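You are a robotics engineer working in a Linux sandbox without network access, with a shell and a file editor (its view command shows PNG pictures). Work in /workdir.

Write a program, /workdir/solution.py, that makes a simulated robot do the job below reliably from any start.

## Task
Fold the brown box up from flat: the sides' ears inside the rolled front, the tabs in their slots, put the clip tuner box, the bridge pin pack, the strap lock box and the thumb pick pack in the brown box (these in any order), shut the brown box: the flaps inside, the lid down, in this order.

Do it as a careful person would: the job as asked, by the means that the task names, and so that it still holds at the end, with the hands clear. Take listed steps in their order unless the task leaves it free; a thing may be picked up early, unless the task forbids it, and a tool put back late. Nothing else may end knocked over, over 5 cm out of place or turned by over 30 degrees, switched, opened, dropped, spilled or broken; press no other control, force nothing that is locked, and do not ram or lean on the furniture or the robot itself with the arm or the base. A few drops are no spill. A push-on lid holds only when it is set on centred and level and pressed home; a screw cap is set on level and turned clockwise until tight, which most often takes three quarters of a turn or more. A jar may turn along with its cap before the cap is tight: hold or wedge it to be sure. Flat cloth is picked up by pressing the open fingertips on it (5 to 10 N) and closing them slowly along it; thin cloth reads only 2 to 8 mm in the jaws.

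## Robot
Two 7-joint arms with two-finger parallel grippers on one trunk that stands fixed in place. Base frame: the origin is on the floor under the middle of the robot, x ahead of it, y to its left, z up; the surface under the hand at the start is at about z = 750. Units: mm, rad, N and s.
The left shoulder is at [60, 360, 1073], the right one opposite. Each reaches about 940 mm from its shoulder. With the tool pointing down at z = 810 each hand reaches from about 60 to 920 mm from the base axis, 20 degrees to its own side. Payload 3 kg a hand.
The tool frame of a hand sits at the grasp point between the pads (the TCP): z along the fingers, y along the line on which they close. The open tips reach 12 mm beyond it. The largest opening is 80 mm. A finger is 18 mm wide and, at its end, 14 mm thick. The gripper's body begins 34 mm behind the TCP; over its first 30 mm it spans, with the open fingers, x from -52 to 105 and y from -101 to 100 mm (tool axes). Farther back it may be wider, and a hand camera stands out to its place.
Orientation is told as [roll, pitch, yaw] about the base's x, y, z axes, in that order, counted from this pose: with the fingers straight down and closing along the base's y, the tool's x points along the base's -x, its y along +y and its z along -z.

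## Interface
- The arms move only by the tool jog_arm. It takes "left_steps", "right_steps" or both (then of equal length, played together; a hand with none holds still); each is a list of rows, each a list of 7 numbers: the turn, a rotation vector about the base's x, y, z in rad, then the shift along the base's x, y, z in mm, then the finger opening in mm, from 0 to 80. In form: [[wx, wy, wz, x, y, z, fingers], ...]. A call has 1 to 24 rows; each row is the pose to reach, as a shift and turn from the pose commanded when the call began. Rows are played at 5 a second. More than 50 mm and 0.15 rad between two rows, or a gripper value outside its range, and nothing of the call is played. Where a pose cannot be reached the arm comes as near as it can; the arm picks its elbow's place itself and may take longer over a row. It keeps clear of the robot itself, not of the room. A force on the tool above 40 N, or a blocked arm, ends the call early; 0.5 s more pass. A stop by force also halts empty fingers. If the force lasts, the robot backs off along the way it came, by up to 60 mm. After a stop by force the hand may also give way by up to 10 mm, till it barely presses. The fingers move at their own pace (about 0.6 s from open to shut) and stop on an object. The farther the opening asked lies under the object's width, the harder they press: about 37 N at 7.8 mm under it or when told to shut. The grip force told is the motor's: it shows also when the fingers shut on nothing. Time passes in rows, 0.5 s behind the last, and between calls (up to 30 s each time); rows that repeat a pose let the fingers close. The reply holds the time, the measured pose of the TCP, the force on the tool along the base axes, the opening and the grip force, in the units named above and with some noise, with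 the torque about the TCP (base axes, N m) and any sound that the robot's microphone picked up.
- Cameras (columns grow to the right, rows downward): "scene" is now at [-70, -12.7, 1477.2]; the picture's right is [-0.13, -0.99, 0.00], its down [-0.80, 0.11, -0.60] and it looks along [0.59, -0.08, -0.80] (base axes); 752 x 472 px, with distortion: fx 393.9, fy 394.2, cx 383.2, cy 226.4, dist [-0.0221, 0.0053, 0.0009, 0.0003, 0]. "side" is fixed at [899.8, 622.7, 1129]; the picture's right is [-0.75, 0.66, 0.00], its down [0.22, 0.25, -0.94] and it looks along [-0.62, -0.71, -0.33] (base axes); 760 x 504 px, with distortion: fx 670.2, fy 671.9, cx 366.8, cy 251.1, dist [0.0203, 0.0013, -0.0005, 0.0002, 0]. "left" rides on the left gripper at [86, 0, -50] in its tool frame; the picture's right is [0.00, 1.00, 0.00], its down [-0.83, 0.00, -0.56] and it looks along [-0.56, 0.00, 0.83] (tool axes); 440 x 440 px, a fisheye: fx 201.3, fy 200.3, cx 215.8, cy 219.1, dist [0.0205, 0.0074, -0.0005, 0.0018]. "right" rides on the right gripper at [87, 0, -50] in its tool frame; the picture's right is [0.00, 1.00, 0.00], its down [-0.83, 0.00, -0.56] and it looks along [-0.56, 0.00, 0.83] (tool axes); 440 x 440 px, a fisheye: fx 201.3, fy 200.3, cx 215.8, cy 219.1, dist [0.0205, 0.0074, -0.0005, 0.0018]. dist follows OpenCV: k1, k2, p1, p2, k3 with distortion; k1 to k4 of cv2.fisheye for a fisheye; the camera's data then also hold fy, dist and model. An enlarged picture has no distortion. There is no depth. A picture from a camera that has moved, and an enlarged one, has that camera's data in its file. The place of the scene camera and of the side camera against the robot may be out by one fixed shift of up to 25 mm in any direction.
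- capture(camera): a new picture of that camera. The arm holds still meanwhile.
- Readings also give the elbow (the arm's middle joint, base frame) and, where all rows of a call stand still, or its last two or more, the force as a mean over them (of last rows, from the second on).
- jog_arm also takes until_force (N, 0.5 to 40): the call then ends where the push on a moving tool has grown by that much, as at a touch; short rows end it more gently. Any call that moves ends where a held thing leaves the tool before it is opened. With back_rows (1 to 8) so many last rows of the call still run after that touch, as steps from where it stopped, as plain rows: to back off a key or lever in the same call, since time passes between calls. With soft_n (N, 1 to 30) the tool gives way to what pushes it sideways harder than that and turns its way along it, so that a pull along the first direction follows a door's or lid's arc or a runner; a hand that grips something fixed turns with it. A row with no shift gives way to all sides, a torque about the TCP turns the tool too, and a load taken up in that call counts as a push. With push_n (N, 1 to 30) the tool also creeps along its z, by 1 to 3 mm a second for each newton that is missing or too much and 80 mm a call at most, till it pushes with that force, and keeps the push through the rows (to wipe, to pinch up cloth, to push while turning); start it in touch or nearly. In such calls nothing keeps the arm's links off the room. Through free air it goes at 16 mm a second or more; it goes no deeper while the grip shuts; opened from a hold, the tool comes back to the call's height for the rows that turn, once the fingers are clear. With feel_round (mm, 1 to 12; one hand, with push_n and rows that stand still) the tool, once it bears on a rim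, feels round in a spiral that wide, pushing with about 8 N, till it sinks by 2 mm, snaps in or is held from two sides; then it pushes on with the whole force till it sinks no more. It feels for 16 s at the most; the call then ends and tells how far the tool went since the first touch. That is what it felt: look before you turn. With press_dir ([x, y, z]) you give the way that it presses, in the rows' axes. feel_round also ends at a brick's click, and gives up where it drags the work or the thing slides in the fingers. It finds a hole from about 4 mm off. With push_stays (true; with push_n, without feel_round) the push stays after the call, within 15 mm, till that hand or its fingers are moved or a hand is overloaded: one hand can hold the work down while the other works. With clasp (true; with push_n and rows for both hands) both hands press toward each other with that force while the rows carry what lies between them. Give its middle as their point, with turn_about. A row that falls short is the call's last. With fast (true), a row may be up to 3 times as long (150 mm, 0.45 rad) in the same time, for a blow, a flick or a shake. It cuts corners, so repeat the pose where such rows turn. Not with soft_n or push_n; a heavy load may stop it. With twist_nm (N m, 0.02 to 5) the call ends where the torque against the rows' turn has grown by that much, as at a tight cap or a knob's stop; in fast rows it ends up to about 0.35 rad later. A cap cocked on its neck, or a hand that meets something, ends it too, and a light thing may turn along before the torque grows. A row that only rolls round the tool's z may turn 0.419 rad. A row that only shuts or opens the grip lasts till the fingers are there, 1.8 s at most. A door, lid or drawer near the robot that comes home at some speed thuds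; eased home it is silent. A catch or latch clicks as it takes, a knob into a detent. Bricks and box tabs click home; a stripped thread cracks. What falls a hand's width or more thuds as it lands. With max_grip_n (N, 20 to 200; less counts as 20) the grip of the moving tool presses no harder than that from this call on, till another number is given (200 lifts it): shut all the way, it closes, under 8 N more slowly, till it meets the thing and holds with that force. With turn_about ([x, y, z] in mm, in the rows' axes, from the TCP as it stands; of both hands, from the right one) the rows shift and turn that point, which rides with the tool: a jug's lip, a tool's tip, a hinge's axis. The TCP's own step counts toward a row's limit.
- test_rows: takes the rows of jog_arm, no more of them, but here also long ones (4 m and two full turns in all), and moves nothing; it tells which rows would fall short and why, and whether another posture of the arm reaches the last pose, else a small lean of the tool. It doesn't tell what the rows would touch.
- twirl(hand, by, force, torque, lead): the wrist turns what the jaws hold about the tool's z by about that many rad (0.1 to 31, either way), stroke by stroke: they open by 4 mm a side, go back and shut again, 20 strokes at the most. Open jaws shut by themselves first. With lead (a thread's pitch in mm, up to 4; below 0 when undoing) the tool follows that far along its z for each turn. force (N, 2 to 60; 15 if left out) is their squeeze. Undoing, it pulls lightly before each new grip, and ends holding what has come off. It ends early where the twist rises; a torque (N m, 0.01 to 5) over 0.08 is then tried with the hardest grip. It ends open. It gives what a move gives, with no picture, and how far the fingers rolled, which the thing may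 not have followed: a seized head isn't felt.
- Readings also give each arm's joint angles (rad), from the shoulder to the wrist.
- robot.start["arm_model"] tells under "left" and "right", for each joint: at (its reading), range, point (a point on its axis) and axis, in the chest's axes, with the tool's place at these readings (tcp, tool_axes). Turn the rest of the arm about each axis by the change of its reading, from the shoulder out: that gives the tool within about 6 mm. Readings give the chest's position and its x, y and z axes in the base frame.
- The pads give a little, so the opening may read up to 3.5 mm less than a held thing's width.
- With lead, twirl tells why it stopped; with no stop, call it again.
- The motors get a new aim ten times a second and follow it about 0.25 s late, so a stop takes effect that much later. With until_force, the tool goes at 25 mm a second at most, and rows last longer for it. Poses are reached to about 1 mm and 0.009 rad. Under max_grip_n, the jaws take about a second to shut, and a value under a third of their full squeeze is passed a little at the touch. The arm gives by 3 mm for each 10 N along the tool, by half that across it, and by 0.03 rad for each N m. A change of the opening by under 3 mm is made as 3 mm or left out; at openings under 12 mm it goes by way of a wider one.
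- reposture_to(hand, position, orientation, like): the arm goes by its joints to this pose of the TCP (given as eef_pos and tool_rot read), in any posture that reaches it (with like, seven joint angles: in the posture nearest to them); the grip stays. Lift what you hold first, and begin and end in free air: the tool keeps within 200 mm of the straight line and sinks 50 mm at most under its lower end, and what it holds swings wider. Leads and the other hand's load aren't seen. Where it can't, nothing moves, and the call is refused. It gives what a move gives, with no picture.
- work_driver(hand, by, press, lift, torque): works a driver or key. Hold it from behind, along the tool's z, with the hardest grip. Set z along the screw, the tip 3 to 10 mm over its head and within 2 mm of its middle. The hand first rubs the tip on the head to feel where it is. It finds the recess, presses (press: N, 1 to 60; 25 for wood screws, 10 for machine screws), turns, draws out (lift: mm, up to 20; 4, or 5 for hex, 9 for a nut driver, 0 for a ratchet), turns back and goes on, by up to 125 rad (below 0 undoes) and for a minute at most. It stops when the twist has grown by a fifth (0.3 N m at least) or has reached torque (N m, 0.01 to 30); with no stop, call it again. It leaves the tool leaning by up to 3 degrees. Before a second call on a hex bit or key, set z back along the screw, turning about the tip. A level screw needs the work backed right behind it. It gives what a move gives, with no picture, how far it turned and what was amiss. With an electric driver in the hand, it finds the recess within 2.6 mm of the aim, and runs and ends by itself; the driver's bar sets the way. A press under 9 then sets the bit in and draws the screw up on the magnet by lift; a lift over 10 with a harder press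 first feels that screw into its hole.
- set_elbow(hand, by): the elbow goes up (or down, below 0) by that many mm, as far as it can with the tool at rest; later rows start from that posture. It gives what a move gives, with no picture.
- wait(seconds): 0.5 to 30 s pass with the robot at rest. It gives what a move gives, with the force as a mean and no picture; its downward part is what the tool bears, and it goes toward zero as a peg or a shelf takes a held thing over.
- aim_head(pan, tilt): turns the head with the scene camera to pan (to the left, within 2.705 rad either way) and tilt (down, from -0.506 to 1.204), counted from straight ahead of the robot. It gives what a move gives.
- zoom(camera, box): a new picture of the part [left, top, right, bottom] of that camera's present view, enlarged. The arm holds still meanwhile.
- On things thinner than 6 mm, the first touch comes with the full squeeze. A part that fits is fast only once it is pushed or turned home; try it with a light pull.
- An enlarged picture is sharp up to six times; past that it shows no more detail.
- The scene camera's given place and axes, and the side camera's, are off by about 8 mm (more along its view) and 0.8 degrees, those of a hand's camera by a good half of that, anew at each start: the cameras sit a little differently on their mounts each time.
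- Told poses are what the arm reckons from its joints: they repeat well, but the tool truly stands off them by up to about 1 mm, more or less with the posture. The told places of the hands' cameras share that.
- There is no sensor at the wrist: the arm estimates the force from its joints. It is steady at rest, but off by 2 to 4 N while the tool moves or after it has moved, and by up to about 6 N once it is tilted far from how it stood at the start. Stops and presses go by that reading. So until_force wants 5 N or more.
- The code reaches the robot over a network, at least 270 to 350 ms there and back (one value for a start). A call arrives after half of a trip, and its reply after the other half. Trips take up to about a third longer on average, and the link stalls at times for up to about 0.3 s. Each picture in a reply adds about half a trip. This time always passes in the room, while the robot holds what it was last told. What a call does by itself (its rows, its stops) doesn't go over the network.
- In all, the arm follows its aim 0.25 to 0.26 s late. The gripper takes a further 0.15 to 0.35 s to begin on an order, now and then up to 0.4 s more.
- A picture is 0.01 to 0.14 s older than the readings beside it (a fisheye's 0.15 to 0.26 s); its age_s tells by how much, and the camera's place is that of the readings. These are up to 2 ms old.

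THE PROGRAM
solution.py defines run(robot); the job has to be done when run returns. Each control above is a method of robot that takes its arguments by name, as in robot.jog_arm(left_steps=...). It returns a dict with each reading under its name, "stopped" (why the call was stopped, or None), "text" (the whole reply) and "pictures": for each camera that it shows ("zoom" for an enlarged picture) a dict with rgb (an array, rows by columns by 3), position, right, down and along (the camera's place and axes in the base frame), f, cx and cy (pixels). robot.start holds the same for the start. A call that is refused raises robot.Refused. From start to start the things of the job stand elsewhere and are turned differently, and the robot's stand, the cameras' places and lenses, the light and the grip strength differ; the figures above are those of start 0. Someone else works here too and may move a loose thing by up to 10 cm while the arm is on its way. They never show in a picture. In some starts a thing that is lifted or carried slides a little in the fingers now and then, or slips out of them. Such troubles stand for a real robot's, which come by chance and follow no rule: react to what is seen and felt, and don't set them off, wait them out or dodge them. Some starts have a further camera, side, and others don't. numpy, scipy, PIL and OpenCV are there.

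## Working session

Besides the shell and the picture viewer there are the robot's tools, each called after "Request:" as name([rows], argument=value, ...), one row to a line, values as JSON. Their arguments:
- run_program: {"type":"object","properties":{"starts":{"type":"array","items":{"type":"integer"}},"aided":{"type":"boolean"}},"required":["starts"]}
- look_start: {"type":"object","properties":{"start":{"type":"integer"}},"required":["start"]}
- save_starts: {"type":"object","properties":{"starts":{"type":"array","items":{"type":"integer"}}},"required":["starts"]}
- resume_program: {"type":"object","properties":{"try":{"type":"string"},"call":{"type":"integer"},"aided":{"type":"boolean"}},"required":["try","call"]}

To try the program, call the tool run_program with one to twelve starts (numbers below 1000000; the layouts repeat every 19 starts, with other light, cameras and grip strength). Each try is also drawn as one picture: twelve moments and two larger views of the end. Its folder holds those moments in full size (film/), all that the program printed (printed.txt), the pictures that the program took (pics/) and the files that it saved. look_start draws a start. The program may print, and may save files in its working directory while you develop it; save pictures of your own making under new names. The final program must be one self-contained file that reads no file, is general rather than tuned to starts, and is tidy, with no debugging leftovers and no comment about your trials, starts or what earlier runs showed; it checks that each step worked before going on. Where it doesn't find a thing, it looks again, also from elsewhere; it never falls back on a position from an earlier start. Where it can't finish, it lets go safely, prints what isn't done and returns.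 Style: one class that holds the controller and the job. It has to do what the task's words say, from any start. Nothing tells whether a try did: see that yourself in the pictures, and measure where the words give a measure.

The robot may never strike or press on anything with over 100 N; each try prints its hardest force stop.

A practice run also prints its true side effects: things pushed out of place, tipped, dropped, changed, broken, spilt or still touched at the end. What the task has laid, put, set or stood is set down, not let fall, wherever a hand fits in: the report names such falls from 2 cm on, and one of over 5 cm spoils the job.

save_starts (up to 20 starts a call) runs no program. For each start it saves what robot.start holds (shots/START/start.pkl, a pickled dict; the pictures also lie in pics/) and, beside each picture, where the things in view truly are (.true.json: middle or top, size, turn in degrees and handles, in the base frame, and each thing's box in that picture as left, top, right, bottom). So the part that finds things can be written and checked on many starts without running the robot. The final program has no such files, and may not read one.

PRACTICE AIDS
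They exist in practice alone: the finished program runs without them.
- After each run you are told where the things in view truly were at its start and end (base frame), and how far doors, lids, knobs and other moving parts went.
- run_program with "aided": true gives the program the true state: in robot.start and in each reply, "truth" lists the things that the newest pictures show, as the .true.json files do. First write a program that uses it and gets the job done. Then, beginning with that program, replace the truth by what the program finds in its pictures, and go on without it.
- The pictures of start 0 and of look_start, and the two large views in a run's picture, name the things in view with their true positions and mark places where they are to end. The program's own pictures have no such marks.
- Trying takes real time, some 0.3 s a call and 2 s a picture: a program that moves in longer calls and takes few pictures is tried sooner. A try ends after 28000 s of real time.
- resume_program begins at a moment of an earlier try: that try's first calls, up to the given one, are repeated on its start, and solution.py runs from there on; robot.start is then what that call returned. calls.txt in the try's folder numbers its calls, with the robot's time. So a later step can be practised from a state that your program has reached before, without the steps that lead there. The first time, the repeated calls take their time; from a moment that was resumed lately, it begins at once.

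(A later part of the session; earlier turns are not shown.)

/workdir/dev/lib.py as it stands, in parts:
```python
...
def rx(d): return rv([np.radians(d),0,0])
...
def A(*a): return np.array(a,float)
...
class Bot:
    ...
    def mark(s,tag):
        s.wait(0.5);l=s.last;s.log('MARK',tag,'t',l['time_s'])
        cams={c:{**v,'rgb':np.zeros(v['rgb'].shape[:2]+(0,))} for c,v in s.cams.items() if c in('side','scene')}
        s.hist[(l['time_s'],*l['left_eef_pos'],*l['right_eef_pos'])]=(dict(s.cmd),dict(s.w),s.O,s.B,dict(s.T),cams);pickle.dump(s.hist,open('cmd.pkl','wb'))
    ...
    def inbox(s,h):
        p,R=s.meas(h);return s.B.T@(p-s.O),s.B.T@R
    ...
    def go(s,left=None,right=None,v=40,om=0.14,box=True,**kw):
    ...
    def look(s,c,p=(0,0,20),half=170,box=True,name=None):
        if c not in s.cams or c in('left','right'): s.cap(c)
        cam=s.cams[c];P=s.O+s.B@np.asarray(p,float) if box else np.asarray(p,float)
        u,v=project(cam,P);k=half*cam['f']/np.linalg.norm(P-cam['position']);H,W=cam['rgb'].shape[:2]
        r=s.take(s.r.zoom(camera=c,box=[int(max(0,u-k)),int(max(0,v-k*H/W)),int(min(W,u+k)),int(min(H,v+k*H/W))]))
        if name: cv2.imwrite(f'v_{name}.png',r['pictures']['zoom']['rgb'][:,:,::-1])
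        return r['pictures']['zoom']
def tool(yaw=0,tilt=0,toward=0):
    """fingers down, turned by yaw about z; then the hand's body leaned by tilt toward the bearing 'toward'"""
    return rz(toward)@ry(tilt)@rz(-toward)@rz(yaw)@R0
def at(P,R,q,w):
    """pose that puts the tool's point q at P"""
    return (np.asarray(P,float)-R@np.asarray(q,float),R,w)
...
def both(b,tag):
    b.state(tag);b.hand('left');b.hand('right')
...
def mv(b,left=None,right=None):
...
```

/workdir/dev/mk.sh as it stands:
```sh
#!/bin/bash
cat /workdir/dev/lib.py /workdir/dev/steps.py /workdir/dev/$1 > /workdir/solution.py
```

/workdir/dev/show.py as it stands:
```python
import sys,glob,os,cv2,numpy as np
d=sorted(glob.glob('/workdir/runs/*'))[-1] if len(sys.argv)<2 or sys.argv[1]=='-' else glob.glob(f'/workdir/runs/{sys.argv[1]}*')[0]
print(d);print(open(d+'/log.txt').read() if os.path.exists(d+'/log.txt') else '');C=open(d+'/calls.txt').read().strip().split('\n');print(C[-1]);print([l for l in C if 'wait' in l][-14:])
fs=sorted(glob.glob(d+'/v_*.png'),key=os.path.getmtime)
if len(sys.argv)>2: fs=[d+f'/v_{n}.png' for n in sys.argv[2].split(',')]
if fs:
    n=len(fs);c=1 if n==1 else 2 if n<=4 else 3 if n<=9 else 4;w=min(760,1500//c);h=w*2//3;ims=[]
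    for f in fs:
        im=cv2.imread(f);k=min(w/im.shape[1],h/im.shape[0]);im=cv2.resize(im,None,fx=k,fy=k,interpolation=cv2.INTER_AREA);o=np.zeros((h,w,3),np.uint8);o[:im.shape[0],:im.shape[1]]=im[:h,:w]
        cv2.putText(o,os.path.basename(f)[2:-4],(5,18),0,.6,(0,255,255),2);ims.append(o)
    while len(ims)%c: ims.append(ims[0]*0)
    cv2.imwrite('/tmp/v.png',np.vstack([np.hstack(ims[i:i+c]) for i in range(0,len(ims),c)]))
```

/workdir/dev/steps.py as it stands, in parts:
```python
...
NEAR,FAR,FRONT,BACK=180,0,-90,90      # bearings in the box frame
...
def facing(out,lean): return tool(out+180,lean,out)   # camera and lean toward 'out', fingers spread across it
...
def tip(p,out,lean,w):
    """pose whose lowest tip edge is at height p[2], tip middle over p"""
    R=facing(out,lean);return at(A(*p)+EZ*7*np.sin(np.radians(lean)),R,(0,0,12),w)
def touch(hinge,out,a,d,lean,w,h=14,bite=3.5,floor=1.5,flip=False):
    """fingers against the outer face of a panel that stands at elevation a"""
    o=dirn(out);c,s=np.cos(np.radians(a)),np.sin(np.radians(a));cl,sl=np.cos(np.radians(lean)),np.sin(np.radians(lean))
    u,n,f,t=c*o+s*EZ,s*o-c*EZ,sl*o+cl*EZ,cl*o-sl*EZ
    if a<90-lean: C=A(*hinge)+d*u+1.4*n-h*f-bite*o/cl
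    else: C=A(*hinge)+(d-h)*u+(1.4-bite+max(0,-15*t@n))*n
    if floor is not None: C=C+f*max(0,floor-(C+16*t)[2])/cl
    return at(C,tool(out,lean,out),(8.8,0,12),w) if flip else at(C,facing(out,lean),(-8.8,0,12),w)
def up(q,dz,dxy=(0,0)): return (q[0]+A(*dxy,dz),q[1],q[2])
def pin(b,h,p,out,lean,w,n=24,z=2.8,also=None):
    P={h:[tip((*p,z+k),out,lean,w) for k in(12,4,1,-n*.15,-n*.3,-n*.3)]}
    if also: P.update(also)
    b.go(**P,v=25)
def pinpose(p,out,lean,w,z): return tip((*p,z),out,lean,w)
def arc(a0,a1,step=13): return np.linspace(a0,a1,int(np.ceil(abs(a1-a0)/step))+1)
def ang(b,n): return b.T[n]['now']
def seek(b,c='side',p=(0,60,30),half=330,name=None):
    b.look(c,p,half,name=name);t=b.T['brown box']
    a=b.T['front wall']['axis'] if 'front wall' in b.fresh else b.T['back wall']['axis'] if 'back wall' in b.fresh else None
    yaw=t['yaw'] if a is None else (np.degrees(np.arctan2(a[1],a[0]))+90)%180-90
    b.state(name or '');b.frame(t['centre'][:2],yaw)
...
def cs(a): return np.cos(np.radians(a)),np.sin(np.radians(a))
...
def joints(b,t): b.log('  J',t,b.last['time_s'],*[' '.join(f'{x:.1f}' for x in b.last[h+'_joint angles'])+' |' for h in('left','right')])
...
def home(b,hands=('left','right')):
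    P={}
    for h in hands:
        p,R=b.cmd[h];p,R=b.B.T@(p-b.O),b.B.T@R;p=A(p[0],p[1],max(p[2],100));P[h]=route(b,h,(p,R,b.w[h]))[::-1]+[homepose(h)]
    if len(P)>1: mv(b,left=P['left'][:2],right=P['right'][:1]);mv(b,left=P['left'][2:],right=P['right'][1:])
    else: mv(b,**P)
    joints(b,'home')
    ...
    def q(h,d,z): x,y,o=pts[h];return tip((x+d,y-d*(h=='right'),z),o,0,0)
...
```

```bash
cd /workdir/dev; python3 show.py | cut -c1-420
```

```text
/workdir/runs/048_start0
resumed uns/044_start0/cmd.pkl 117.1
  J enter 122.1 -0.2 0.4 0.7 2.3 -0.2 0.7 -2.4 | -0.7 -0.9 2.0 2.5 1.3 0.5 0.3 |
  S fw2 lliwi=159 li=0 rliwi=18 lifl=0 lbaea=1 bawa=1 rbaea=1 lsi=44 rsi=50 box[ 5. -0.  3.] y2.0 t1
  H  left [ 32.1 262.9  16.9] w 59.8 F [-1.2 -0.3 20.5] q56 [-0.314, 0.639]
  H  right [-46.4 217.8  21.7] w 19.8 F [-6.9  0.6  6.5] q56 [1.438, 0.461]
  S fw1 li=0 rliwi=160 lliwi=88 lifl=0 bawa=1 lbaea=1 rbaea=1 lsi=44 rsi=50 box[ 4. -0.  3.] y2.0 t1
  H  left [ 46.7 262.5  23.1] w 19.5 F [5.2 0.6 5.5] q56 [-0.288, 0.766]
  H  right [-15.4 217.2  17. ] w 60.2 F [-4.4 -3.5 22.2] q56 [1.396, 0.501]
  J home 151.1 -0.3 -0.2 0.7 2.6 0.2 0.7 -1.3 | -1.1 -0.3 1.1 2.6 0.5 0.7 -1.9 |
  S wfree rfrea=0 inwa=0 wato=0 lifl=0 frwa=0 lfrea=-0 rliwi=88 li=-1 lliwi=88 rsi=50 box[ 4. -0.  1.] y2.0 t0
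MARK fw t 153.0
  J enter 157.8 0.2 0.8 0.7 1.7 -0.4 1.0 -2.1 | -0.5 -0.8 1.7 3.0 1.7 0.5 -0.4 |
  S fs2 lsi=156 rsi=50 bawa=2 lfrea=-62 rbaea=1 lbaea=-62 frwa=0 wato=0 rfrea=0 box[ 4. -1.  1.] y3.0 t0
  H  left [28.4 36.3 16.9] w 80.0 F [ 4.1 -1.  15.6] q56 [-0.436, 0.902]
  H  right [-42.4  -8.5  27. ] w 39.7 F [-13.4   0.2  18.1] q56 [2.049, 0.627]
  S fs1 rsi=154 lsi=83 rbaea=-55 bawa=2 frwa=0 rfrea=-55 lfrea=-29 lbaea=-29 wato=-0 box[ 3. -0.  1.] y3.0 t0
  H  left [47.4 37.8 30.7] w 40.3 F [14.6 -0.3 14.4] q56 [-0.382, 1.021]
  H  right [-15.7  -7.8  17. ] w 80.0 F [-2.   1.4 24.9] q56 [1.955, 0.611]
  J home 185.8 -0.3 -0.2 0.6 2.6 0.2 0.7 -1.3 | -1.3 -0.5 1.3 2.6 0.7 0.8 -2.1 |
  S free rfrea=-26 inwa=0 lifl=0 wato=-0 frwa=0 lfrea=-29 rliwi=88 li=-1 lliwi=88 rsi=82 box[ 3. -0.  1.] y3.0 t0
MARK fs t 187.6

99 187.6 s wait
['7 11.4 s wait', '19 30.8 s wait', '31 54.5 s wait', '43 74.5 s wait', '54 95.5 s wait', '65 117.1 s wait', '82 153.0 s wait', '99 187.6 s wait']
```

View /tmp/v.png

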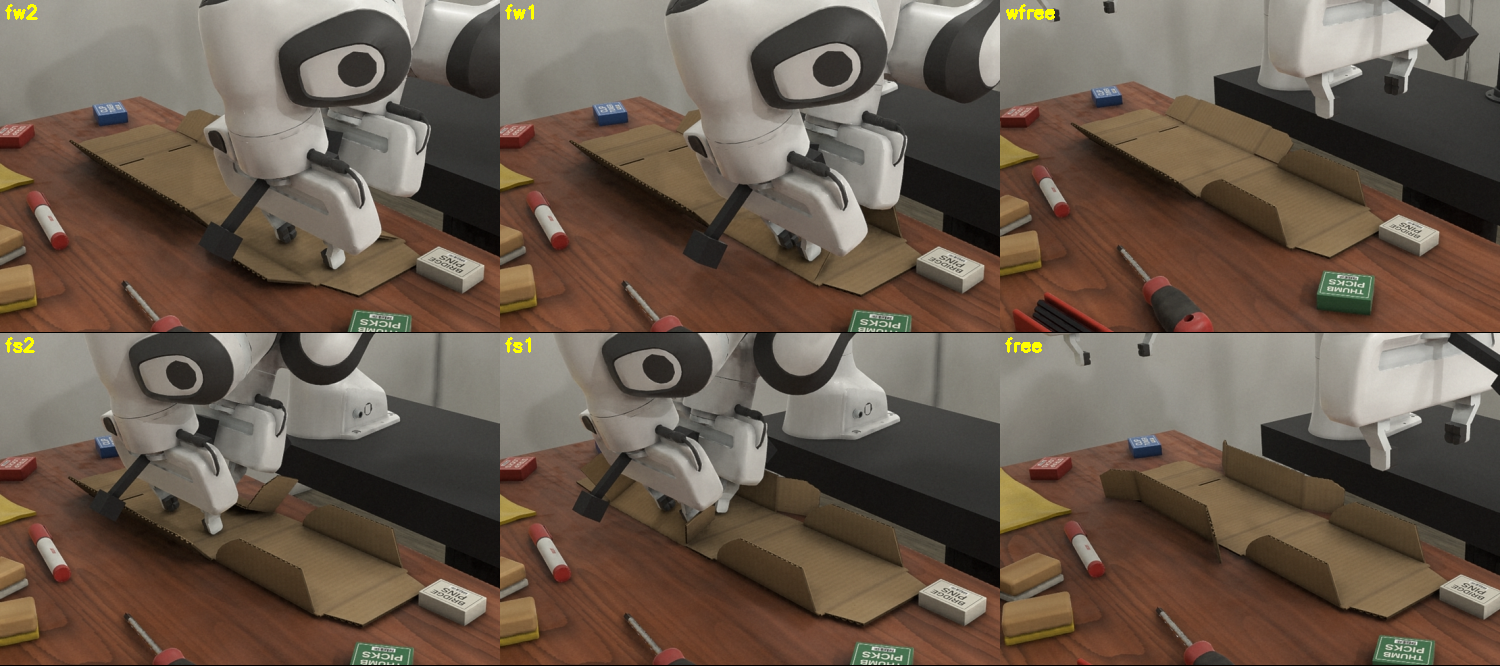

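```bash
cd /workdir/dev; cat >> steps.py <<'E'
def ears(b,f,rep,top=160,r=42,z=18,lean=14):
    """f=-1: front ears"""
    work,hand,out=('right','left',FRONT) if f<0 else ('left','right',BACK);P=(0,-f*120)
    def E(g,a,dz=0,off=0):
        c,s=cs(a);u=A(-g*s,f*c);n=A(g*c,f*s);C=A(g*68.6,f*88.2)+r*u+n*(1.4+off+15.3*abs(c)+8.5*abs(s))
        return tip((*C,z+dz),out,lean,0)
    po=FAR if f<0 else FAR
    mv(b,**{work:[E(1,-45,70,8)],hand:[pinpose(P,po,0,80,120),pinpose(P,po,0,80,62)]});joints(b,'ears')
    pin(b,hand,P,po,0,80,also={work:[E(1,-45,20,8),E(1,-45,0,8)]})
    for g in(1,-1):
        b.go(**{work:([E(g,-45,45,8),E(g,-45,0,8)] if g<0 else [])+[E(g,a) for a in arc(-45,top,20)]+[E(g,top)]*5},v=32);rep(f'e{f}{g}')
        b.go(**{work:[E(g,a) for a in(135,110,90)]+[E(g,80,10,3),E(g,80,45,3)]},v=32)
    b.go(**{hand:[pinpose(P,po,0,80,70)]})
E
cat > e10.py <<'E'
def main(b):
    def rep(t): b.look('side',(0,0,50),260,name=t);both(b,t)
    ears(b,-1,rep);home(b);seek(b,p=(0,0,30),half=240,name='free1');b.mark('e1')
    ears(b,1,rep);home(b);seek(b,p=(0,0,30),half=240,name='free2');b.mark('e2')
E
./mk.sh e10.py
```

```text
(no output)
```

Request:
resume_program(try="048_start0", call=99, aided=true)

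```text
start 0: the program ran to its end; ended at 244 s after 26 calls; force stops 0; side effects: none; picture: runs/049_start0/film.png
truly, at the start (base frame, mm): brown box middle [470.0, -182.0, 751.0], turned 3.0 degrees; clip tuner box middle [413.0, -466.0, 759.0], turned -106.0 degrees; brown box inside top [470.0, -181.0, 753.0], turned 3.0 degrees; bridge pin pack middle [383.0, 216.0, 758.0], turned -86.0 degrees; strap lock box middle [568.0, -462.0, 759.0], turned 48.0 degrees; thumb pick pack middle [511.0, 246.0, 758.0], turned -52.0 degrees; brown box inner wall middle [480.0, -355.0, 751.0], turned to 0.0 degrees (shut 90.0, open 0.0); brown box wall top middle [478.0, -327.0, 751.0], turned to -0.0 degrees (shut 90.0, open 0.0); brown box right front ear middle [571.0, -294.0, 751.0], turned to -0.0 degrees (shut 90.0, open 0.0); brown box front wall middle [477.0, -299.0, 751.0], turned to -0.0 degrees (shut 90.0, open 0.0); cross screwdriver middle [645.0, 120.0, 765.0], turned -97.0 degrees; brown box left front ear middle [383.0, -305.0, 751.0], turned to -0.0 degrees (shut 90.0, open 0.0); largest hex key middle [727.0, 130.0, 765.0], turned to -0.0 degrees (shut 0.0, open 180.0); microfibre cloth middle [737.0, -402.0, 753.0], its own corners [[602.0, -290.0, 753.0], [623.0, -528.0, 754.0], [864.0, -509.0, 753.0], [843.0, -271.0, 753.0]], 100% lying open; second hex key middle [733.0, 136.0, 765.0], turned to -0.0 degrees (shut 0.0, open 180.0); third hex key middle [737.0, 141.0, 765.0], turned to -0.0 degrees (shut 0.0, open 180.0)
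truly, at the end (base frame, mm): brown box middle [443.0, -174.0, 752.0], turned 3.0 degrees; clip tuner box middle [413.0, -466.0, 759.0], turned -106.0 degrees; brown box inside top [443.0, -172.0, 753.0], turned 3.0 degrees; bridge pin pack middle [383.0, 216.0, 758.0], turned -86.0 degrees; strap lock box middle [568.0, -462.0, 759.0], turned 48.0 degrees; thumb pick pack middle [511.0, 246.0, 758.0], turned -52.0 degrees; brown box right front ear middle [492.0, -263.0, 782.0], turned to 83.8 degrees (shut 90.0, open 0.0); brown box inner wall middle [451.0, -347.0, 752.0], turned to 0.2 degrees (shut 90.0, open 0.0); brown box wall top middle [450.0, -319.0, 752.0], turned to -0.2 degrees (shut 90.0, open 0.0); brown box lid flap middle [427.0, 161.0, 752.0], turned to 0.3 degrees (shut 90.0, open 0.0); brown box left front ear middle [403.0, -267.0, 781.0], turned to 84.7 degrees (shut 90.0, open 0.0); brown box front wall middle [449.0, -291.0, 752.0], turned to 0.0 degrees (shut 90.0, open 0.0); brown box right lid wing middle [497.0, 61.0, 771.0], turned to 88.5 degrees (shut 90.0, open 0.0); brown box lid middle [432.0, 54.0, 752.0], turned to -0.9 degrees (shut 90.0, open 0.0); brown box right side middle [517.0, -170.0, 776.0], turned to 79.1 degrees (shut 90.0, open 0.0); brown box left lid wing middle [367.0, 55.0, 771.0], turned to 87.7 degrees (shut 90.0, open 0.0)
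truly, parts that move: brown box inner wall turns from 90 (shut) to 0 (open) degrees: 0 at the start, 0 to 0.3 on the way, 0.2 at the end; brown box wall top turns from 90 (shut) to 0 (open) degrees: -0 at the start, -0.2 to -0 on the way, -0.2 at the end; brown box right front ear turns from 90 (shut) to 0 (open) degrees: -0 at the start, -54.8 to 153.2 on the way, 83.8 at the end; brown box front wall turns from 90 (shut) to 0 (open) degrees: -0 at the start, -0 to 0.5 on the way, 0 at the end; brown box left front ear turns from 90 (shut) to 0 (open) degrees: -0 at the start, -62.3 to 154.9 on the way, 84.7 at the end; largest hex key turns from 0 (shut) to 180 (open) degrees: -0 at the start, -0 to -0 on the way, -0 at the end; second hex key turns from 0 (shut) to 180 (open) degrees: -0 at the start, -0 to -0 on the way, -0 at the end; third hex key turns from 0 (shut) to 180 (open) degrees: -0 at the start, -0 to -0 on the way, -0 at the end
```

```bash
cd /workdir/dev; python3 show.py | cut -c1-420
```

```text
/workdir/runs/049_start0
resumed uns/048_start0/cmd.pkl 187.6
  J ears 190.3 0.2 0.6 0.7 2.2 -0.6 0.6 -1.9 | -2.0 -0.6 2.1 2.3 1.1 0.8 -2.2 |
  S e-11 bawa=0 rfrea=153 rsi=81 frwa=0 rbaea=-26 lbaea=-29 wato=0 li=0 lsi=83 inwa=0 box[-0. -1.  1.] y3.0 t0
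  H  left [  1.  119.4  15.1] w 80.0 F [-2.4  2.9 18.4] q56 [-0.705, 0.532]
  H  right [ 35.7 -58.3  32.1] w 0.0 F [-0.5 -2.4  2.1] q56 [1.328, 0.644]
  S e-1-1 bawa=0 lfrea=155 lsi=80 frwa=0 rbaea=-26 lbaea=-29 rfrea=84 wato=0 li=0 rsi=80 box[-0. -1.  1.] y3.0 t0
  H  left [  0.9 118.7  15.3] w 80.0 F [-0.8  1.5 20. ] q56 [-0.707, 0.532]
  H  right [-37.  -58.   32.4] w 0.0 F [ 1.4 -1.3  2.6] q56 [1.388, 0.447]
  J home 213.9 -0.6 -0.2 0.9 2.6 0.3 0.7 -1.4 | -2.3 0.2 2.3 2.6 -0.2 0.7 -1.4 |
  S free1 rfrea=84 inwa=0 wato=0 lifl=0 lfrea=85 frwa=0 rliwi=88 rsi=80 li=-0 lliwi=88 box[-0. -1.  1.] y3.0 t0
MARK e1 t 215.8
  J ears 218.5 0.0 0.7 0.7 1.9 -0.5 0.5 -0.6 | -2.0 -0.2 2.3 2.7 0.5 0.3 -3.4 |
  S e11 frwa=-0 rbaea=153 wato=-0 inwa=0 lfrea=85 rfrea=84 rsi=80 bawa=0 lsi=80 lbaea=-29 box[0. 0. 1.] y3.0 t0
  H  left [36.1 57.7 32.4] w 0.0 F [ 0.1 -3.   1.6] q56 [-0.553, 0.347]
  H  right [  -0.2 -119.5   15.2] w 79.7 F [-5.  -0.3 23.8] q56 [0.803, 0.204]
  S e1-1 frwa=-0 lbaea=154 wato=-0 inwa=0 lfrea=85 rfrea=84 lsi=80 bawa=1 rbaea=84 rsi=79 box[0. 0. 1.] y3.0 t0
  H  left [-37.1  57.8  32.3] w 0.0 F [ 1.8 -2.5 -0.5] q56 [-0.59, 0.239]
  H  right [-1.000e-01 -1.195e+02  1.520e+01] w 79.7 F [-4.5 -0.2 23.7] q56 [0.805, 0.204]
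  J home 241.6 -0.5 -0.2 0.9 2.6 0.3 0.7 -1.4 | -2.3 0.2 2.3 2.6 -0.2 0.7 -1.5 |
  S free2 rfrea=84 inwa=0 wato=-0 lifl=0 lfrea=85 frwa=0 rliwi=88 li=-1 rsi=79 lliwi=88 box[0. 0. 2.] y3.0 t0
MARK e2 t 243.4

125 243.4 s wait
['7 11.4 s wait', '19 30.8 s wait', '31 54.5 s wait', '43 74.5 s wait', '54 95.5 s wait', '65 117.1 s wait', '82 153.0 s wait', '99 187.6 s wait', '112 215.8 s wait', '125 243.4 s wait']
```

View /tmp/v.png

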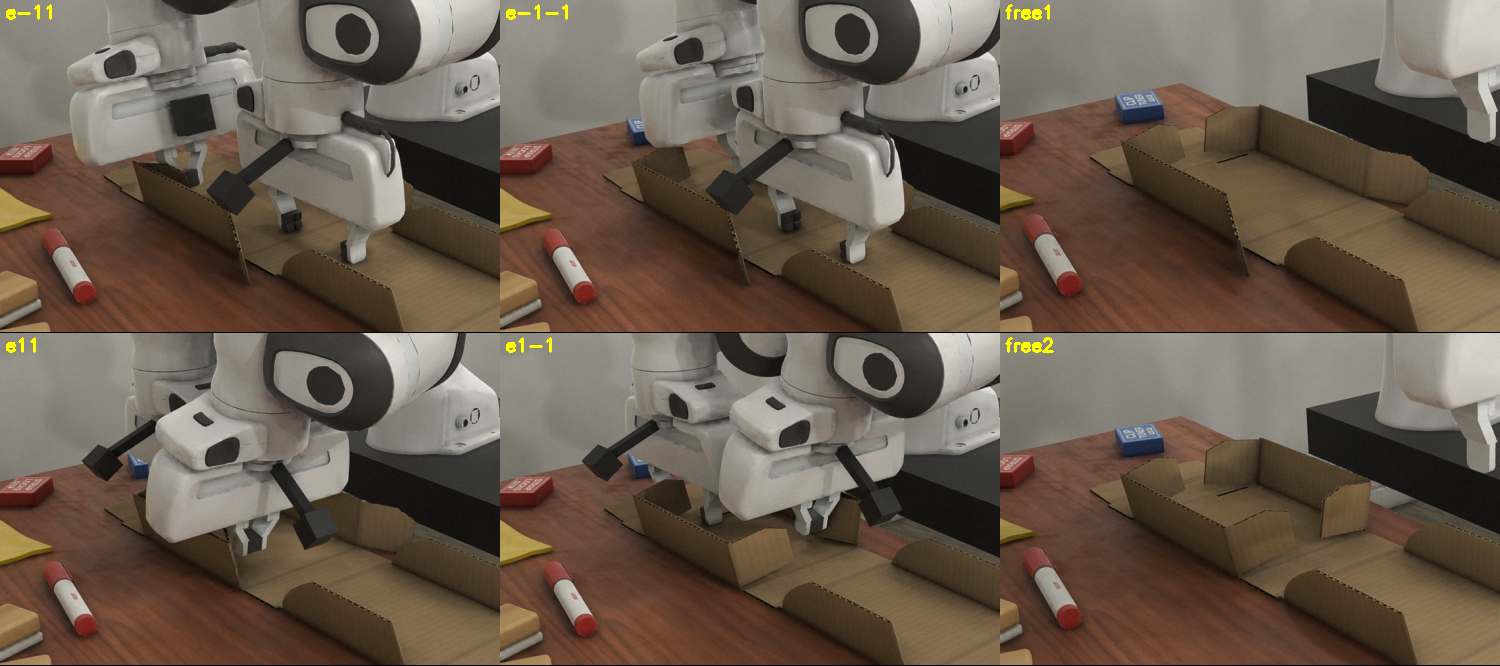

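```bash
cd /workdir/dev; cat >> steps.py <<'E'
YF,YB,YL,YP=-91.7,91.7,141.6,314.5
def turn(q,y,a,z=1.4):
    """pose q turned by a about the x axis through (y,z)"""
    c=A(0,y,z);return (c+rx(a)@(q[0]-c),rx(a)@q[1],q[2])
def wid(q,w): return (q[0],q[1],w)
def zfront(b,rep,g=1,top=55):
    G=(A(g*64.5,270,27),facing(BACK,20),0);P=(0,-122)
    def Z(t): k=min(1,t/20);return turn(turn(turn(G,YL,2*k),YB,5*k),YF,t)
    mv(b,left=[wid(up(G,50),30)],right=[pinpose(P,FRONT,22,40,60)]);joints(b,'zf')
    pin(b,'right',P,FRONT,22,40,also={'left':[wid(up(G,10),30),wid(G,30)]})
    b.go(left=[G]*2)
    b.go(left=[Z(t) for t in(3,*arc(8,top,6))]+[Z(top)]*5,v=48);rep('zf')
    b.go(left=[Z(t) for t in arc(top-6,20,6)],v=48)
    b.go(right=[pinpose(P,FRONT,22,40,z) for z in(3,30,70)],left=[Z(20)]*2+[Z(t) for t in(15,10,5,2,0)],v=40)
    b.go(left=[wid(G,30)]*2+[wid(up(G,60),30)])
def hold_side(b,g,also=None):
    G=(A(g*69.5,45,37),facing(BACK,20),0)
    mv(b,left=[wid(up(G,45),44)],**(also or {}));b.go(left=[wid(G,44)],v=25);b.go(left=[G]*2);return G
def front_up(b,a0,rep,x=0):
    def N(a,bite=4): return touch((x,YF,1.4),FRONT,a,105.3,np.interp(a,(50,90),(30,20)),0,h=14,bite=bite)
    def U(a,bite=3): return touch((x,-88.5,51.3),FRONT,a,52,np.interp(a,(110,170),(20,10)),0,h=np.interp(a,(140,190),(13,8)),bite=bite)
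    G=hold_side(b,1,{'right':[up(N(a0,-14),30)]});joints(b,'fu')
    b.go(right=[N(a0,-14),N(a0,-3),N(a0,1)]+[N(a) for a in arc(a0+5,92,9)],v=28);rep('fu1')
    b.go(right=[U(a) for a in arc(110,200)]+[U(200)]*4,v=28);rep('fu2')
    b.go(right=[U(a,0) for a in(170,140,115)]+[N(a,0) for a in(85,70)]+[N(60,-10),up(N(60,-10),20,(0,-25))],v=40)
E
cat > e10.py <<'E'
def main(b):
    def rep(t): b.look('side',(0,-40,50),260,name=t);both(b,t)
    zfront(b,rep);seek(b,p=(0,-60,30),half=240,name='free1');b.mark('zf');a=ang(b,'front wall')
    front_up(b,a,rep);rep('free2');b.mark('fu')
E
./mk.sh e10.py
```

```text
(no output)
```

Request:
resume_program(try="049_start0", call=112, aided=true)

```text
start 0: the program ran to its end; ended at 228 s after 5 calls; force stops 0; side effects: order box front is still touched; order box right dust is still touched; order box right front ear is still touched; order box left front ear is still touched; picture: runs/050_start0/film.png
truly, at the start (base frame, mm): brown box middle [470.0, -182.0, 751.0], turned 3.0 degrees; clip tuner box middle [413.0, -466.0, 759.0], turned -106.0 degrees; brown box inside top [470.0, -181.0, 753.0], turned 3.0 degrees; bridge pin pack middle [383.0, 216.0, 758.0], turned -86.0 degrees; strap lock box middle [568.0, -462.0, 759.0], turned 48.0 degrees; thumb pick pack middle [511.0, 246.0, 758.0], turned -52.0 degrees; brown box inner wall middle [480.0, -355.0, 751.0], turned to 0.0 degrees (shut 90.0, open 0.0); brown box wall top middle [478.0, -327.0, 751.0], turned to -0.0 degrees (shut 90.0, open 0.0); brown box right front ear middle [571.0, -294.0, 751.0], turned to -0.0 degrees (shut 90.0, open 0.0); brown box front wall middle [477.0, -299.0, 751.0], turned to -0.0 degrees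 (shut 90.0, open 0.0); cross screwdriver middle [645.0, 120.0, 765.0], turned -97.0 degrees; brown box left front ear middle [383.0, -305.0, 751.0], turned to -0.0 degrees (shut 90.0, open 0.0); largest hex key middle [727.0, 130.0, 765.0], turned to -0.0 degrees (shut 0.0, open 180.0); microfibre cloth middle [737.0, -402.0, 753.0], its own corners [[602.0, -290.0, 753.0], [623.0, -528.0, 754.0], [864.0, -509.0, 753.0], [843.0, -271.0, 753.0]], 100% lying open; second hex key middle [733.0, 136.0, 765.0], turned to -0.0 degrees (shut 0.0, open 180.0); third hex key middle [737.0, 141.0, 765.0], turned to -0.0 degrees (shut 0.0, open 180.0)
truly, at the end (base frame, mm): brown box middle [445.0, -205.0, 820.0], turned 3.0 degrees; clip tuner box middle [413.0, -466.0, 759.0], turned -106.0 degrees; brown box inside top [445.0, -205.0, 823.0], turned 3.0 degrees; bridge pin pack middle [383.0, 216.0, 758.0], turned -86.0 degrees; strap lock box middle [568.0, -462.0, 759.0], turned 48.0 degrees; thumb pick pack middle [511.0, 246.0, 758.0], turned -52.0 degrees; brown box front wall middle [449.0, -290.0, 751.0], turned to 48.7 degrees (shut 90.0, open 0.0); brown box wall top middle [450.0, -319.0, 751.0], turned to 1.5 degrees (shut 90.0, open 0.0); brown box right lid wing middle [503.0, -79.0, 1016.0], turned to 89.9 degrees (shut 90.0, open 0.0); brown box inner wall middle [452.0, -347.0, 752.0], turned to 0.1 degrees (shut 90.0, open 0.0); brown box right front ear middle [494.0, -279.0, 778.0], turned to 102.1 degrees (shut 90.0, open 0.0); brown box left front ear middle [403.0, -284.0, 778.0], turned to 101.8 degrees (shut 90.0, open 0.0); brown box lid middle [438.0, -68.0, 1002.0], turned to -0.8 degrees (shut 90.0, open 0.0); brown box lid flap middle [435.0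, -7.0, 1090.0], turned to 0.3 degrees (shut 90.0, open 0.0); brown box right side middle [519.0, -220.0, 837.0], turned to 79.6 degrees (shut 90.0, open 0.0); brown box left side middle [372.0, -227.0, 837.0], turned to 80.2 degrees (shut 90.0, open 0.0)
truly, parts that move: brown box inner wall turns from 90 (shut) to 0 (open) degrees: 0 at the start, 0 to 0.1 on the way, 0.1 at the end; brown box wall top turns from 90 (shut) to 0 (open) degrees: -0 at the start, -0 to 1.5 on the way, 1.5 at the end; brown box right front ear turns from 90 (shut) to 0 (open) degrees: -0 at the start, -26.2 to 153.2 on the way, 102.1 at the end; brown box front wall turns from 90 (shut) to 0 (open) degrees: -0 at the start, -0.1 to 48.8 on the way, 48.7 at the end; brown box left front ear turns from 90 (shut) to 0 (open) degrees: -0 at the start, -29.1 to 154.9 on the way, 101.8 at the end; largest hex key turns from 0 (shut) to 180 (open) degrees: -0 at the start, -0 to -0 on the way, -0 at the end; second hex key turns from 0 (shut) to 180 (open) degrees: -0 at the start, -0 to -0 on the way, -0 at the end; third hex key turns from 0 (shut) to 180 (open) degrees: -0 at the start, -0 to -0 on the way, -0 at the end
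```

```bash
cd /workdir/dev; python3 show.py | cut -c1-420
```

```text
/workdir/runs/050_start0
resumed uns/049_start0/cmd.pkl 215.8
  J zf 218.5 -0.4 0.5 0.8 2.5 -0.1 0.2 -1.1 | -2.0 -0.3 2.2 2.6 1.2 0.7 -2.5 |
  !  ['left hand out of reach, approached as far as the arm can: row 10 (row 10: the arm would meet the other arm; short by 37.0 mm and 0.105 rad)']
  S ABORT frwa=49 wato=2 rliwi=90 inwa=0 rfrea=102 lfrea=102 li=-1 lifl=0 rsi=80 lsi=80 box[  0. -31.  71.] y3.0 t49
  H  left [ 64.6 107.2 302. ] w 2.6 F [ 0.9 -2.4  1.5] q56 [-0.979, 2.093]
  H  right [   0.4 -126.2   17.2] w 39.7 F [-5.9  1.9 29. ] q56 [1.428, 0.737]

117 228.1 s zoom
['7 11.4 s wait', '19 30.8 s wait', '31 54.5 s wait', '43 74.5 s wait', '54 95.5 s wait', '65 117.1 s wait', '82 153.0 s wait', '99 187.6 s wait', '112 215.8 s wait']
```

View /tmp/v.png

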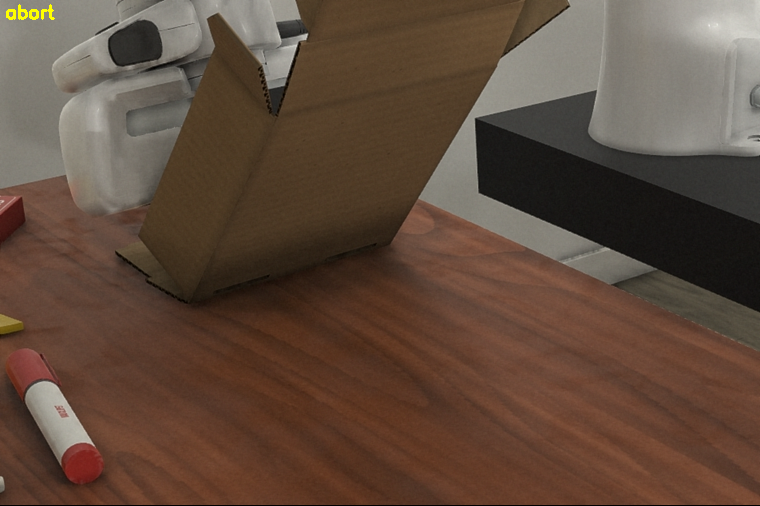

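```bash
cd /workdir/dev; python3 - <<'E'
s=open('steps.py').read()
s=s.replace("def zfront(b,rep,g=1,top=55):\n    G=(A(g*64.5,270,27),facing(BACK,20),0)","def zfront(b,rep,g=1,top=49):\n    G=(A(g*64.5,270,27),facing(BACK,24),0)").replace("turn(turn(turn(G,YL,2*k),YB,5*k),YF,t)","turn(turn(G,YB,1*k),YF,t)").replace("[Z(top)]*5,v=48)","[Z(top)]*10,v=48)").replace("arc(top-6,20,6)","arc(top-6,17,6)").replace("[Z(20)]*2+[Z(t) for t in(15,10,5,2,0)]","[Z(17)]*2+[Z(t) for t in(12,7,2,0)]")
open('steps.py','w').write(s)
E
./mk.sh e10.py
```

```text
(no output)
```

Request:
resume_program(try="049_start0", call=112, aided=true)

```text
start 0: the program ran to its end; ended at 252 s after 20 calls; force stops 0; side effects: order box right side is still touched; picture: runs/051_start0/film.png
truly, at the start (base frame, mm): brown box middle [470.0, -182.0, 751.0], turned 3.0 degrees; clip tuner box middle [413.0, -466.0, 759.0], turned -106.0 degrees; brown box inside top [470.0, -181.0, 753.0], turned 3.0 degrees; bridge pin pack middle [383.0, 216.0, 758.0], turned -86.0 degrees; strap lock box middle [568.0, -462.0, 759.0], turned 48.0 degrees; thumb pick pack middle [511.0, 246.0, 758.0], turned -52.0 degrees; brown box inner wall middle [480.0, -355.0, 751.0], turned to 0.0 degrees (shut 90.0, open 0.0); brown box wall top middle [478.0, -327.0, 751.0], turned to -0.0 degrees (shut 90.0, open 0.0); brown box right front ear middle [571.0, -294.0, 751.0], turned to -0.0 degrees (shut 90.0, open 0.0); brown box front wall middle [477.0, -299.0, 751.0], turned to -0.0 degrees (shut 90.0, open 0.0); cross screwdriver middle [645.0, 120.0, 765.0], turned -97.0 degrees; brown box left front ear middle [383.0, -305.0, 751.0], turned to -0.0 degrees (shut 90.0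, open 0.0); largest hex key middle [727.0, 130.0, 765.0], turned to -0.0 degrees (shut 0.0, open 180.0); microfibre cloth middle [737.0, -402.0, 753.0], its own corners [[602.0, -290.0, 753.0], [623.0, -528.0, 754.0], [864.0, -509.0, 753.0], [843.0, -271.0, 753.0]], 100% lying open; second hex key middle [733.0, 136.0, 765.0], turned to -0.0 degrees (shut 0.0, open 180.0); third hex key middle [737.0, 141.0, 765.0], turned to -0.0 degrees (shut 0.0, open 180.0)
truly, at the end (base frame, mm): brown box middle [444.0, -176.0, 751.0], turned 3.0 degrees; clip tuner box middle [413.0, -466.0, 759.0], turned -106.0 degrees; brown box inside top [444.0, -174.0, 753.0], turned 3.0 degrees; bridge pin pack middle [383.0, 216.0, 758.0], turned -86.0 degrees; strap lock box middle [568.0, -462.0, 759.0], turned 48.0 degrees; thumb pick pack middle [511.0, 246.0, 758.0], turned -52.0 degrees; brown box right side middle [513.0, -172.0, 777.0], turned to 89.8 degrees (shut 90.0, open 0.0); brown box right back ear middle [518.0, -58.0, 776.0], turned to -25.7 degrees (shut 90.0, open 0.0); brown box inner wall middle [451.0, -302.0, 814.0], turned to 17.2 degrees (shut 90.0, open 0.0); brown box wall top middle [451.0, -306.0, 786.0], turned to 44.9 degrees (shut 90.0, open 0.0); brown box back wall middle [437.0, -59.0, 752.0], turned to 1.6 degrees (shut 90.0, open 0.0); brown box front wall middle [450.0, -287.0, 767.0], turned to 38.8 degrees (shut 90.0, open 0.0); brown box left front ear middle [406.0, -269.0, 780.0], turned to 84.8 degrees (shut 90.0, open 0.0); brown box right front ear middle [489.0, -264.0, 777.0], turned to 86.0 degrees (shut 90.0, open 0.0); marker pen middle [635.0, -160.0, 759.0], turned -99.0 degrees; brown box left side middle [372.0, -180.0, 777.0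], turned to 83.4 degrees (shut 90.0, open 0.0)
truly, parts that move: brown box inner wall turns from 90 (shut) to 0 (open) degrees: 0 at the start, 0 to 35.9 on the way, 17.2 at the end; brown box wall top turns from 90 (shut) to 0 (open) degrees: -0 at the start, -0 to 86.2 on the way, 44.9 at the end; brown box right front ear turns from 90 (shut) to 0 (open) degrees: -0 at the start, -0 to 99.7 on the way, 86 at the end; brown box front wall turns from 90 (shut) to 0 (open) degrees: -0 at the start, -0.1 to 90.5 on the way, 38.8 at the end; brown box left front ear turns from 90 (shut) to 0 (open) degrees: -0 at the start, -0 to 99.6 on the way, 84.8 at the end; largest hex key turns from 0 (shut) to 180 (open) degrees: -0 at the start, -0 to -0 on the way, -0 at the end; second hex key turns from 0 (shut) to 180 (open) degrees: -0 at the start, -0 to -0 on the way, -0 at the end; third hex key turns from 0 (shut) to 180 (open) degrees: -0 at the start, -0 to -0 on the way, -0 at the end
```

```bash
cd /workdir/dev; python3 show.py | cut -c1-420
```

```text
/workdir/runs/051_start0
resumed uns/049_start0/cmd.pkl 215.8
  J zf 217.9 -0.4 0.5 0.9 2.5 0.1 0.1 -1.3 | -2.0 -0.3 2.2 2.6 1.1 0.7 -2.5 |
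  S zf frwa=48 wato=2 rliwi=90 inwa=0 rfrea=100 lfrea=100 li=-4 lifl=0 rsi=80 lsi=80 box[ -0. -30.  69.] y3.0 t48
  H  left [ 63.7 124.6 294. ] w 2.6 F [-3.6  0.3 -0.2] q56 [-0.468, 1.606]
  H  right [   0.6 -126.3   17.2] w 39.7 F [-4.6  0.9 30. ] q56 [1.422, 0.735]
  S free1 wato=1 inwa=0 frwa=18 rfrea=83 lfrea=84 rliwi=89 li=-1 lifl=0 lliwi=88 rsi=80 box[-0. -1.  1.] y3.0 t0
MARK zf t 234.8
  J fu 239.2 0.4 0.8 0.4 1.9 -0.0 0.2 -0.8 | -2.4 -0.4 2.2 2.5 1.2 1.0 -2.8 |
  S fu1 inwa=5 wato=6 rsi=90 rbaea=-26 frwa=90 lfrea=91 rfrea=90 bawa=1 lsi=80 box[0. 0. 2.] y3.0 t0
  H  left [69.3 45.  37.3] w 2.6 F [ 2.7 -1.8 -0.7] q56 [-0.035, 0.246]
  H  right [  0.5 -97.7 100.6] w 0.0 F [ 0.6 -3.7  2.2] q56 [0.944, 0.548]
  S fu2 inwa=36 wato=86 frwa=90 rsi=90 rfrea=90 lfrea=93 rbaea=-26 lsi=89 bawa=2 box[0. 0. 1.] y3.0 t0
  H  left [69.1 44.8 37.2] w 2.6 F [ 3.1 -1.4 -0.5] q56 [-0.035, 0.246]
  H  right [  1.  -54.6  52.3] w 0.0 F [-0.6 -0.3  6.2] q56 [1.346, 0.689]
  S free2 rsi=90 rbaea=-26 inwa=17 wato=45 bawa=2 frwa=39 lfrea=85 rfrea=86 lsi=83 box[ 1. -1.  2.] y3.0 t0
  H  left [69.5 45.1 37.3] w 2.6 F [ 3.  -1.4 -0.6] q56 [-0.033, 0.244]
  H  right [   0.4 -188.8  105.5] w 0.0 F [-1.2  0.4  2.2] q56 [1.121, 0.967]
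MARK fu t 251.9

132 251.9 s wait
['7 11.4 s wait', '19 30.8 s wait', '31 54.5 s wait', '43 74.5 s wait', '54 95.5 s wait', '65 117.1 s wait', '82 153.0 s wait', '99 187.6 s wait', '112 215.8 s wait', '122 234.8 s wait', '132 251.9 s wait']
```

View /tmp/v.png

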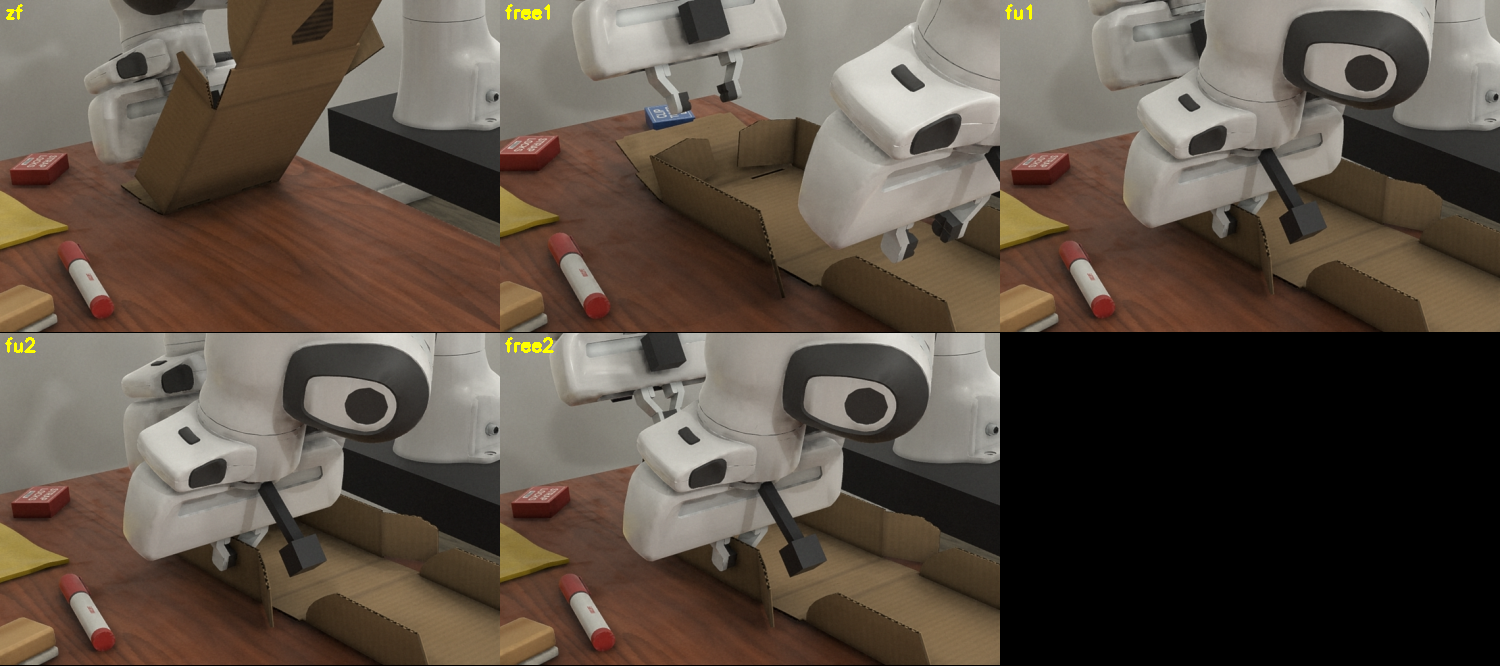

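```bash
cd /workdir/dev; cat >> steps.py <<'E'
def roll(b,rep):
    def T(y,z,lean,w=44): return at((0,y,z),tool(0,lean,FRONT),(0,-w/2,12),w)
    mv(b,right=[T(-195,95,20)]);joints(b,'roll')
    b.go(right=[T(-195,50,25),T(-150,55,25),T(-115,48,25),T(-102,41,25),T(-94,35,23),T(-93.5,31,14),T(-93.5,28,7)],v=22);rep('r1')
    p,R=b.inbox('left');b.go(left=[(p,R,30)]*2+[(p+A(0,0,45),R,30),(p+A(0,90,80),R,30)])
    def C(z,w): return (A(0,-71.5,z+12),tool(0),w)
    b.go(right=[C(29,44),C(29,26),C(18,26),C(18,16),C(12,16),C(12,0),C(12,0)],v=8);rep('r2')
E
cat > e10.py <<'E'
def main(b):
    def rep(t): b.look('side',(0,-60,40),170,name=t);both(b,t)
    roll(b,rep);b.mark('roll')
    p,R=b.inbox('right');b.go(right=[(p,R,30)]*2+[(p+A(0,0,70),R,30)]);rep('free');b.look('scene',(0,-60,20),120,name='top')
E
./mk.sh e10.py
```

```text
(no output)
```

Request:
resume_program(try="051_start0", call=132, aided=true)

```text
start 0: the program ran to its end; ended at 270 s after 10 calls; force stops 0; side effects: none; picture: runs/052_start0/film.png
truly, at the start (base frame, mm): brown box middle [470.0, -182.0, 751.0], turned 3.0 degrees; clip tuner box middle [413.0, -466.0, 759.0], turned -106.0 degrees; brown box inside top [470.0, -181.0, 753.0], turned 3.0 degrees; bridge pin pack middle [383.0, 216.0, 758.0], turned -86.0 degrees; strap lock box middle [568.0, -462.0, 759.0], turned 48.0 degrees; thumb pick pack middle [511.0, 246.0, 758.0], turned -52.0 degrees; brown box inner wall middle [480.0, -355.0, 751.0], turned to 0.0 degrees (shut 90.0, open 0.0); brown box wall top middle [478.0, -327.0, 751.0], turned to -0.0 degrees (shut 90.0, open 0.0); brown box right front ear middle [571.0, -294.0, 751.0], turned to -0.0 degrees (shut 90.0, open 0.0); brown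 box front wall middle [477.0, -299.0, 751.0], turned to -0.0 degrees (shut 90.0, open 0.0); cross screwdriver middle [645.0, 120.0, 765.0], turned -97.0 degrees; brown box left front ear middle [383.0, -305.0, 751.0], turned to -0.0 degrees (shut 90.0, open 0.0); largest hex key middle [727.0, 130.0, 765.0], turned to -0.0 degrees (shut 0.0, open 180.0); microfibre cloth middle [737.0, -402.0, 753.0], its own corners [[602.0, -290.0, 753.0], [623.0, -528.0, 754.0], [864.0, -509.0, 753.0], [843.0, -271.0, 753.0]], 100% lying open; second hex key middle [733.0, 136.0, 765.0], turned to -0.0 degrees (shut 0.0, open 180.0); third hex key middle [737.0, 141.0, 765.0], turned to -0.0 degrees (shut 0.0, open 180.0)
truly, at the end (base frame, mm): brown box middle [443.0, -159.0, 751.0], turned 3.0 degrees; clip tuner box middle [413.0, -466.0, 759.0], turned -106.0 degrees; brown box inside top [443.0, -158.0, 753.0], turned 3.0 degrees; bridge pin pack middle [384.0, 224.0, 758.0], turned -87.0 degrees; strap lock box middle [568.0, -462.0, 759.0], turned 48.0 degrees; thumb pick pack middle [511.0, 246.0, 758.0], turned -52.0 degrees; brown box wall top middle [448.0, -248.0, 802.0], turned to 79.9 degrees (shut 90.0, open 0.0); brown box inner wall middle [448.0, -244.0, 778.0], turned to 99.2 degrees (shut 90.0, open 0.0); brown box front wall middle [448.0, -251.0, 777.0], turned to 89.5 degrees (shut 90.0, open 0.0); brown box left front ear middle [408.0, -250.0, 777.0], turned to 89.6 degrees (shut 90.0, open 0.0); brown box right front ear middle [488.0, -246.0, 777.0], turned to 89.6 degrees (shut 90.0, open 0.0); brown box right back ear middle [519.0, -42.0, 776.0], turned to -25.6 degrees (shut 90.0, open 0.0); brown box left side middle [374.0, -163.0, 777.0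], turned to 88.7 degrees (shut 90.0, open 0.0); brown box back wall middle [438.0, -43.0, 752.0], turned to 1.8 degrees (shut 90.0, open 0.0); brown box right side middle [513.0, -156.0, 777.0], turned to 88.7 degrees (shut 90.0, open 0.0); brown box right lid wing middle [497.0, 75.0, 772.0], turned to 88.4 degrees (shut 90.0, open 0.0)
truly, parts that move: brown box inner wall turns from 90 (shut) to 0 (open) degrees: 0 at the start, 0 to 100.9 on the way, 99.2 at the end; brown box wall top turns from 90 (shut) to 0 (open) degrees: -0 at the start, -0 to 87 on the way, 79.9 at the end; brown box right front ear turns from 90 (shut) to 0 (open) degrees: -0 at the start, -0 to 99.7 on the way, 89.6 at the end; brown box front wall turns from 90 (shut) to 0 (open) degrees: -0 at the start, -0.1 to 90.5 on the way, 89.5 at the end; brown box left front ear turns from 90 (shut) to 0 (open) degrees: -0 at the start, -0 to 99.6 on the way, 89.6 at the end; largest hex key turns from 0 (shut) to 180 (open) degrees: -0 at the start, -0 to -0 on the way, -0 at the end; second hex key turns from 0 (shut) to 180 (open) degrees: -0 at the start, -0 to -0 on the way, -0 at the end; third hex key turns from 0 (shut) to 180 (open) degrees: -0 at the start, -0 to -0 on the way, -0 at the end
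```

```bash
cd /workdir/dev; python3 show.py | cut -c1-420
```

```text
/workdir/runs/052_start0
resumed uns/051_start0/cmd.pkl 251.9
  J roll 253.7 0.4 0.8 0.4 1.9 -0.0 0.2 -0.8 | -1.6 -0.6 1.6 2.6 1.2 1.1 -1.0 |
  S r1 inwa=32 wato=86 frwa=90 lfrea=94 rsi=90 rfrea=90 rbaea=-26 lsi=89 bawa=2 box[ 1. -0.  1.] y3.0 t0
  H  left [69.3 44.9 37. ] w 2.6 F [ 3.3 -1.2  0.2] q56 [-0.035, 0.246]
  H  right [ -0.  -72.9  44.1] w 44.5 F [-0.4 -1.9  3.2] q56 [1.429, 0.794]
  S r2 inwa=101 frwa=90 wato=80 lfrea=90 rfrea=90 rbaea=-26 lsi=89 rsi=89 bawa=2 rliwi=88 box[ 1. 17.  1.] y3.0 t0
  H  left [ 68.8 134.2 117.1] w 29.4 F [ 3.2 -0.8  0.2] q56 [-0.194, 0.305]
  H  right [  0.1 -71.9  28.7] w 9.0 F [-3.7 -1.9 20.4] q56 [1.41, 0.744]
MARK roll t 267.0
  S free wato=80 inwa=99 frwa=90 lfrea=90 rfrea=90 rbaea=-26 lsi=89 bawa=2 rsi=89 rliwi=88 box[ 1. 16.  1.] y3.0 t0
  H  left [ 69.  134.3 117. ] w 29.4 F [ 3.  -1.  -0.3] q56 [-0.194, 0.307]
  H  right [ -0.7 -72.   98.8] w 30.1 F [ 1.4 -0.8 -0.6] q56 [1.18, 0.808]

142 269.4 s zoom
['7 11.4 s wait', '19 30.8 s wait', '31 54.5 s wait', '43 74.5 s wait', '54 95.5 s wait', '65 117.1 s wait', '82 153.0 s wait', '99 187.6 s wait', '112 215.8 s wait', '122 234.8 s wait', '132 251.9 s wait', '139 267.0 s wait']
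```

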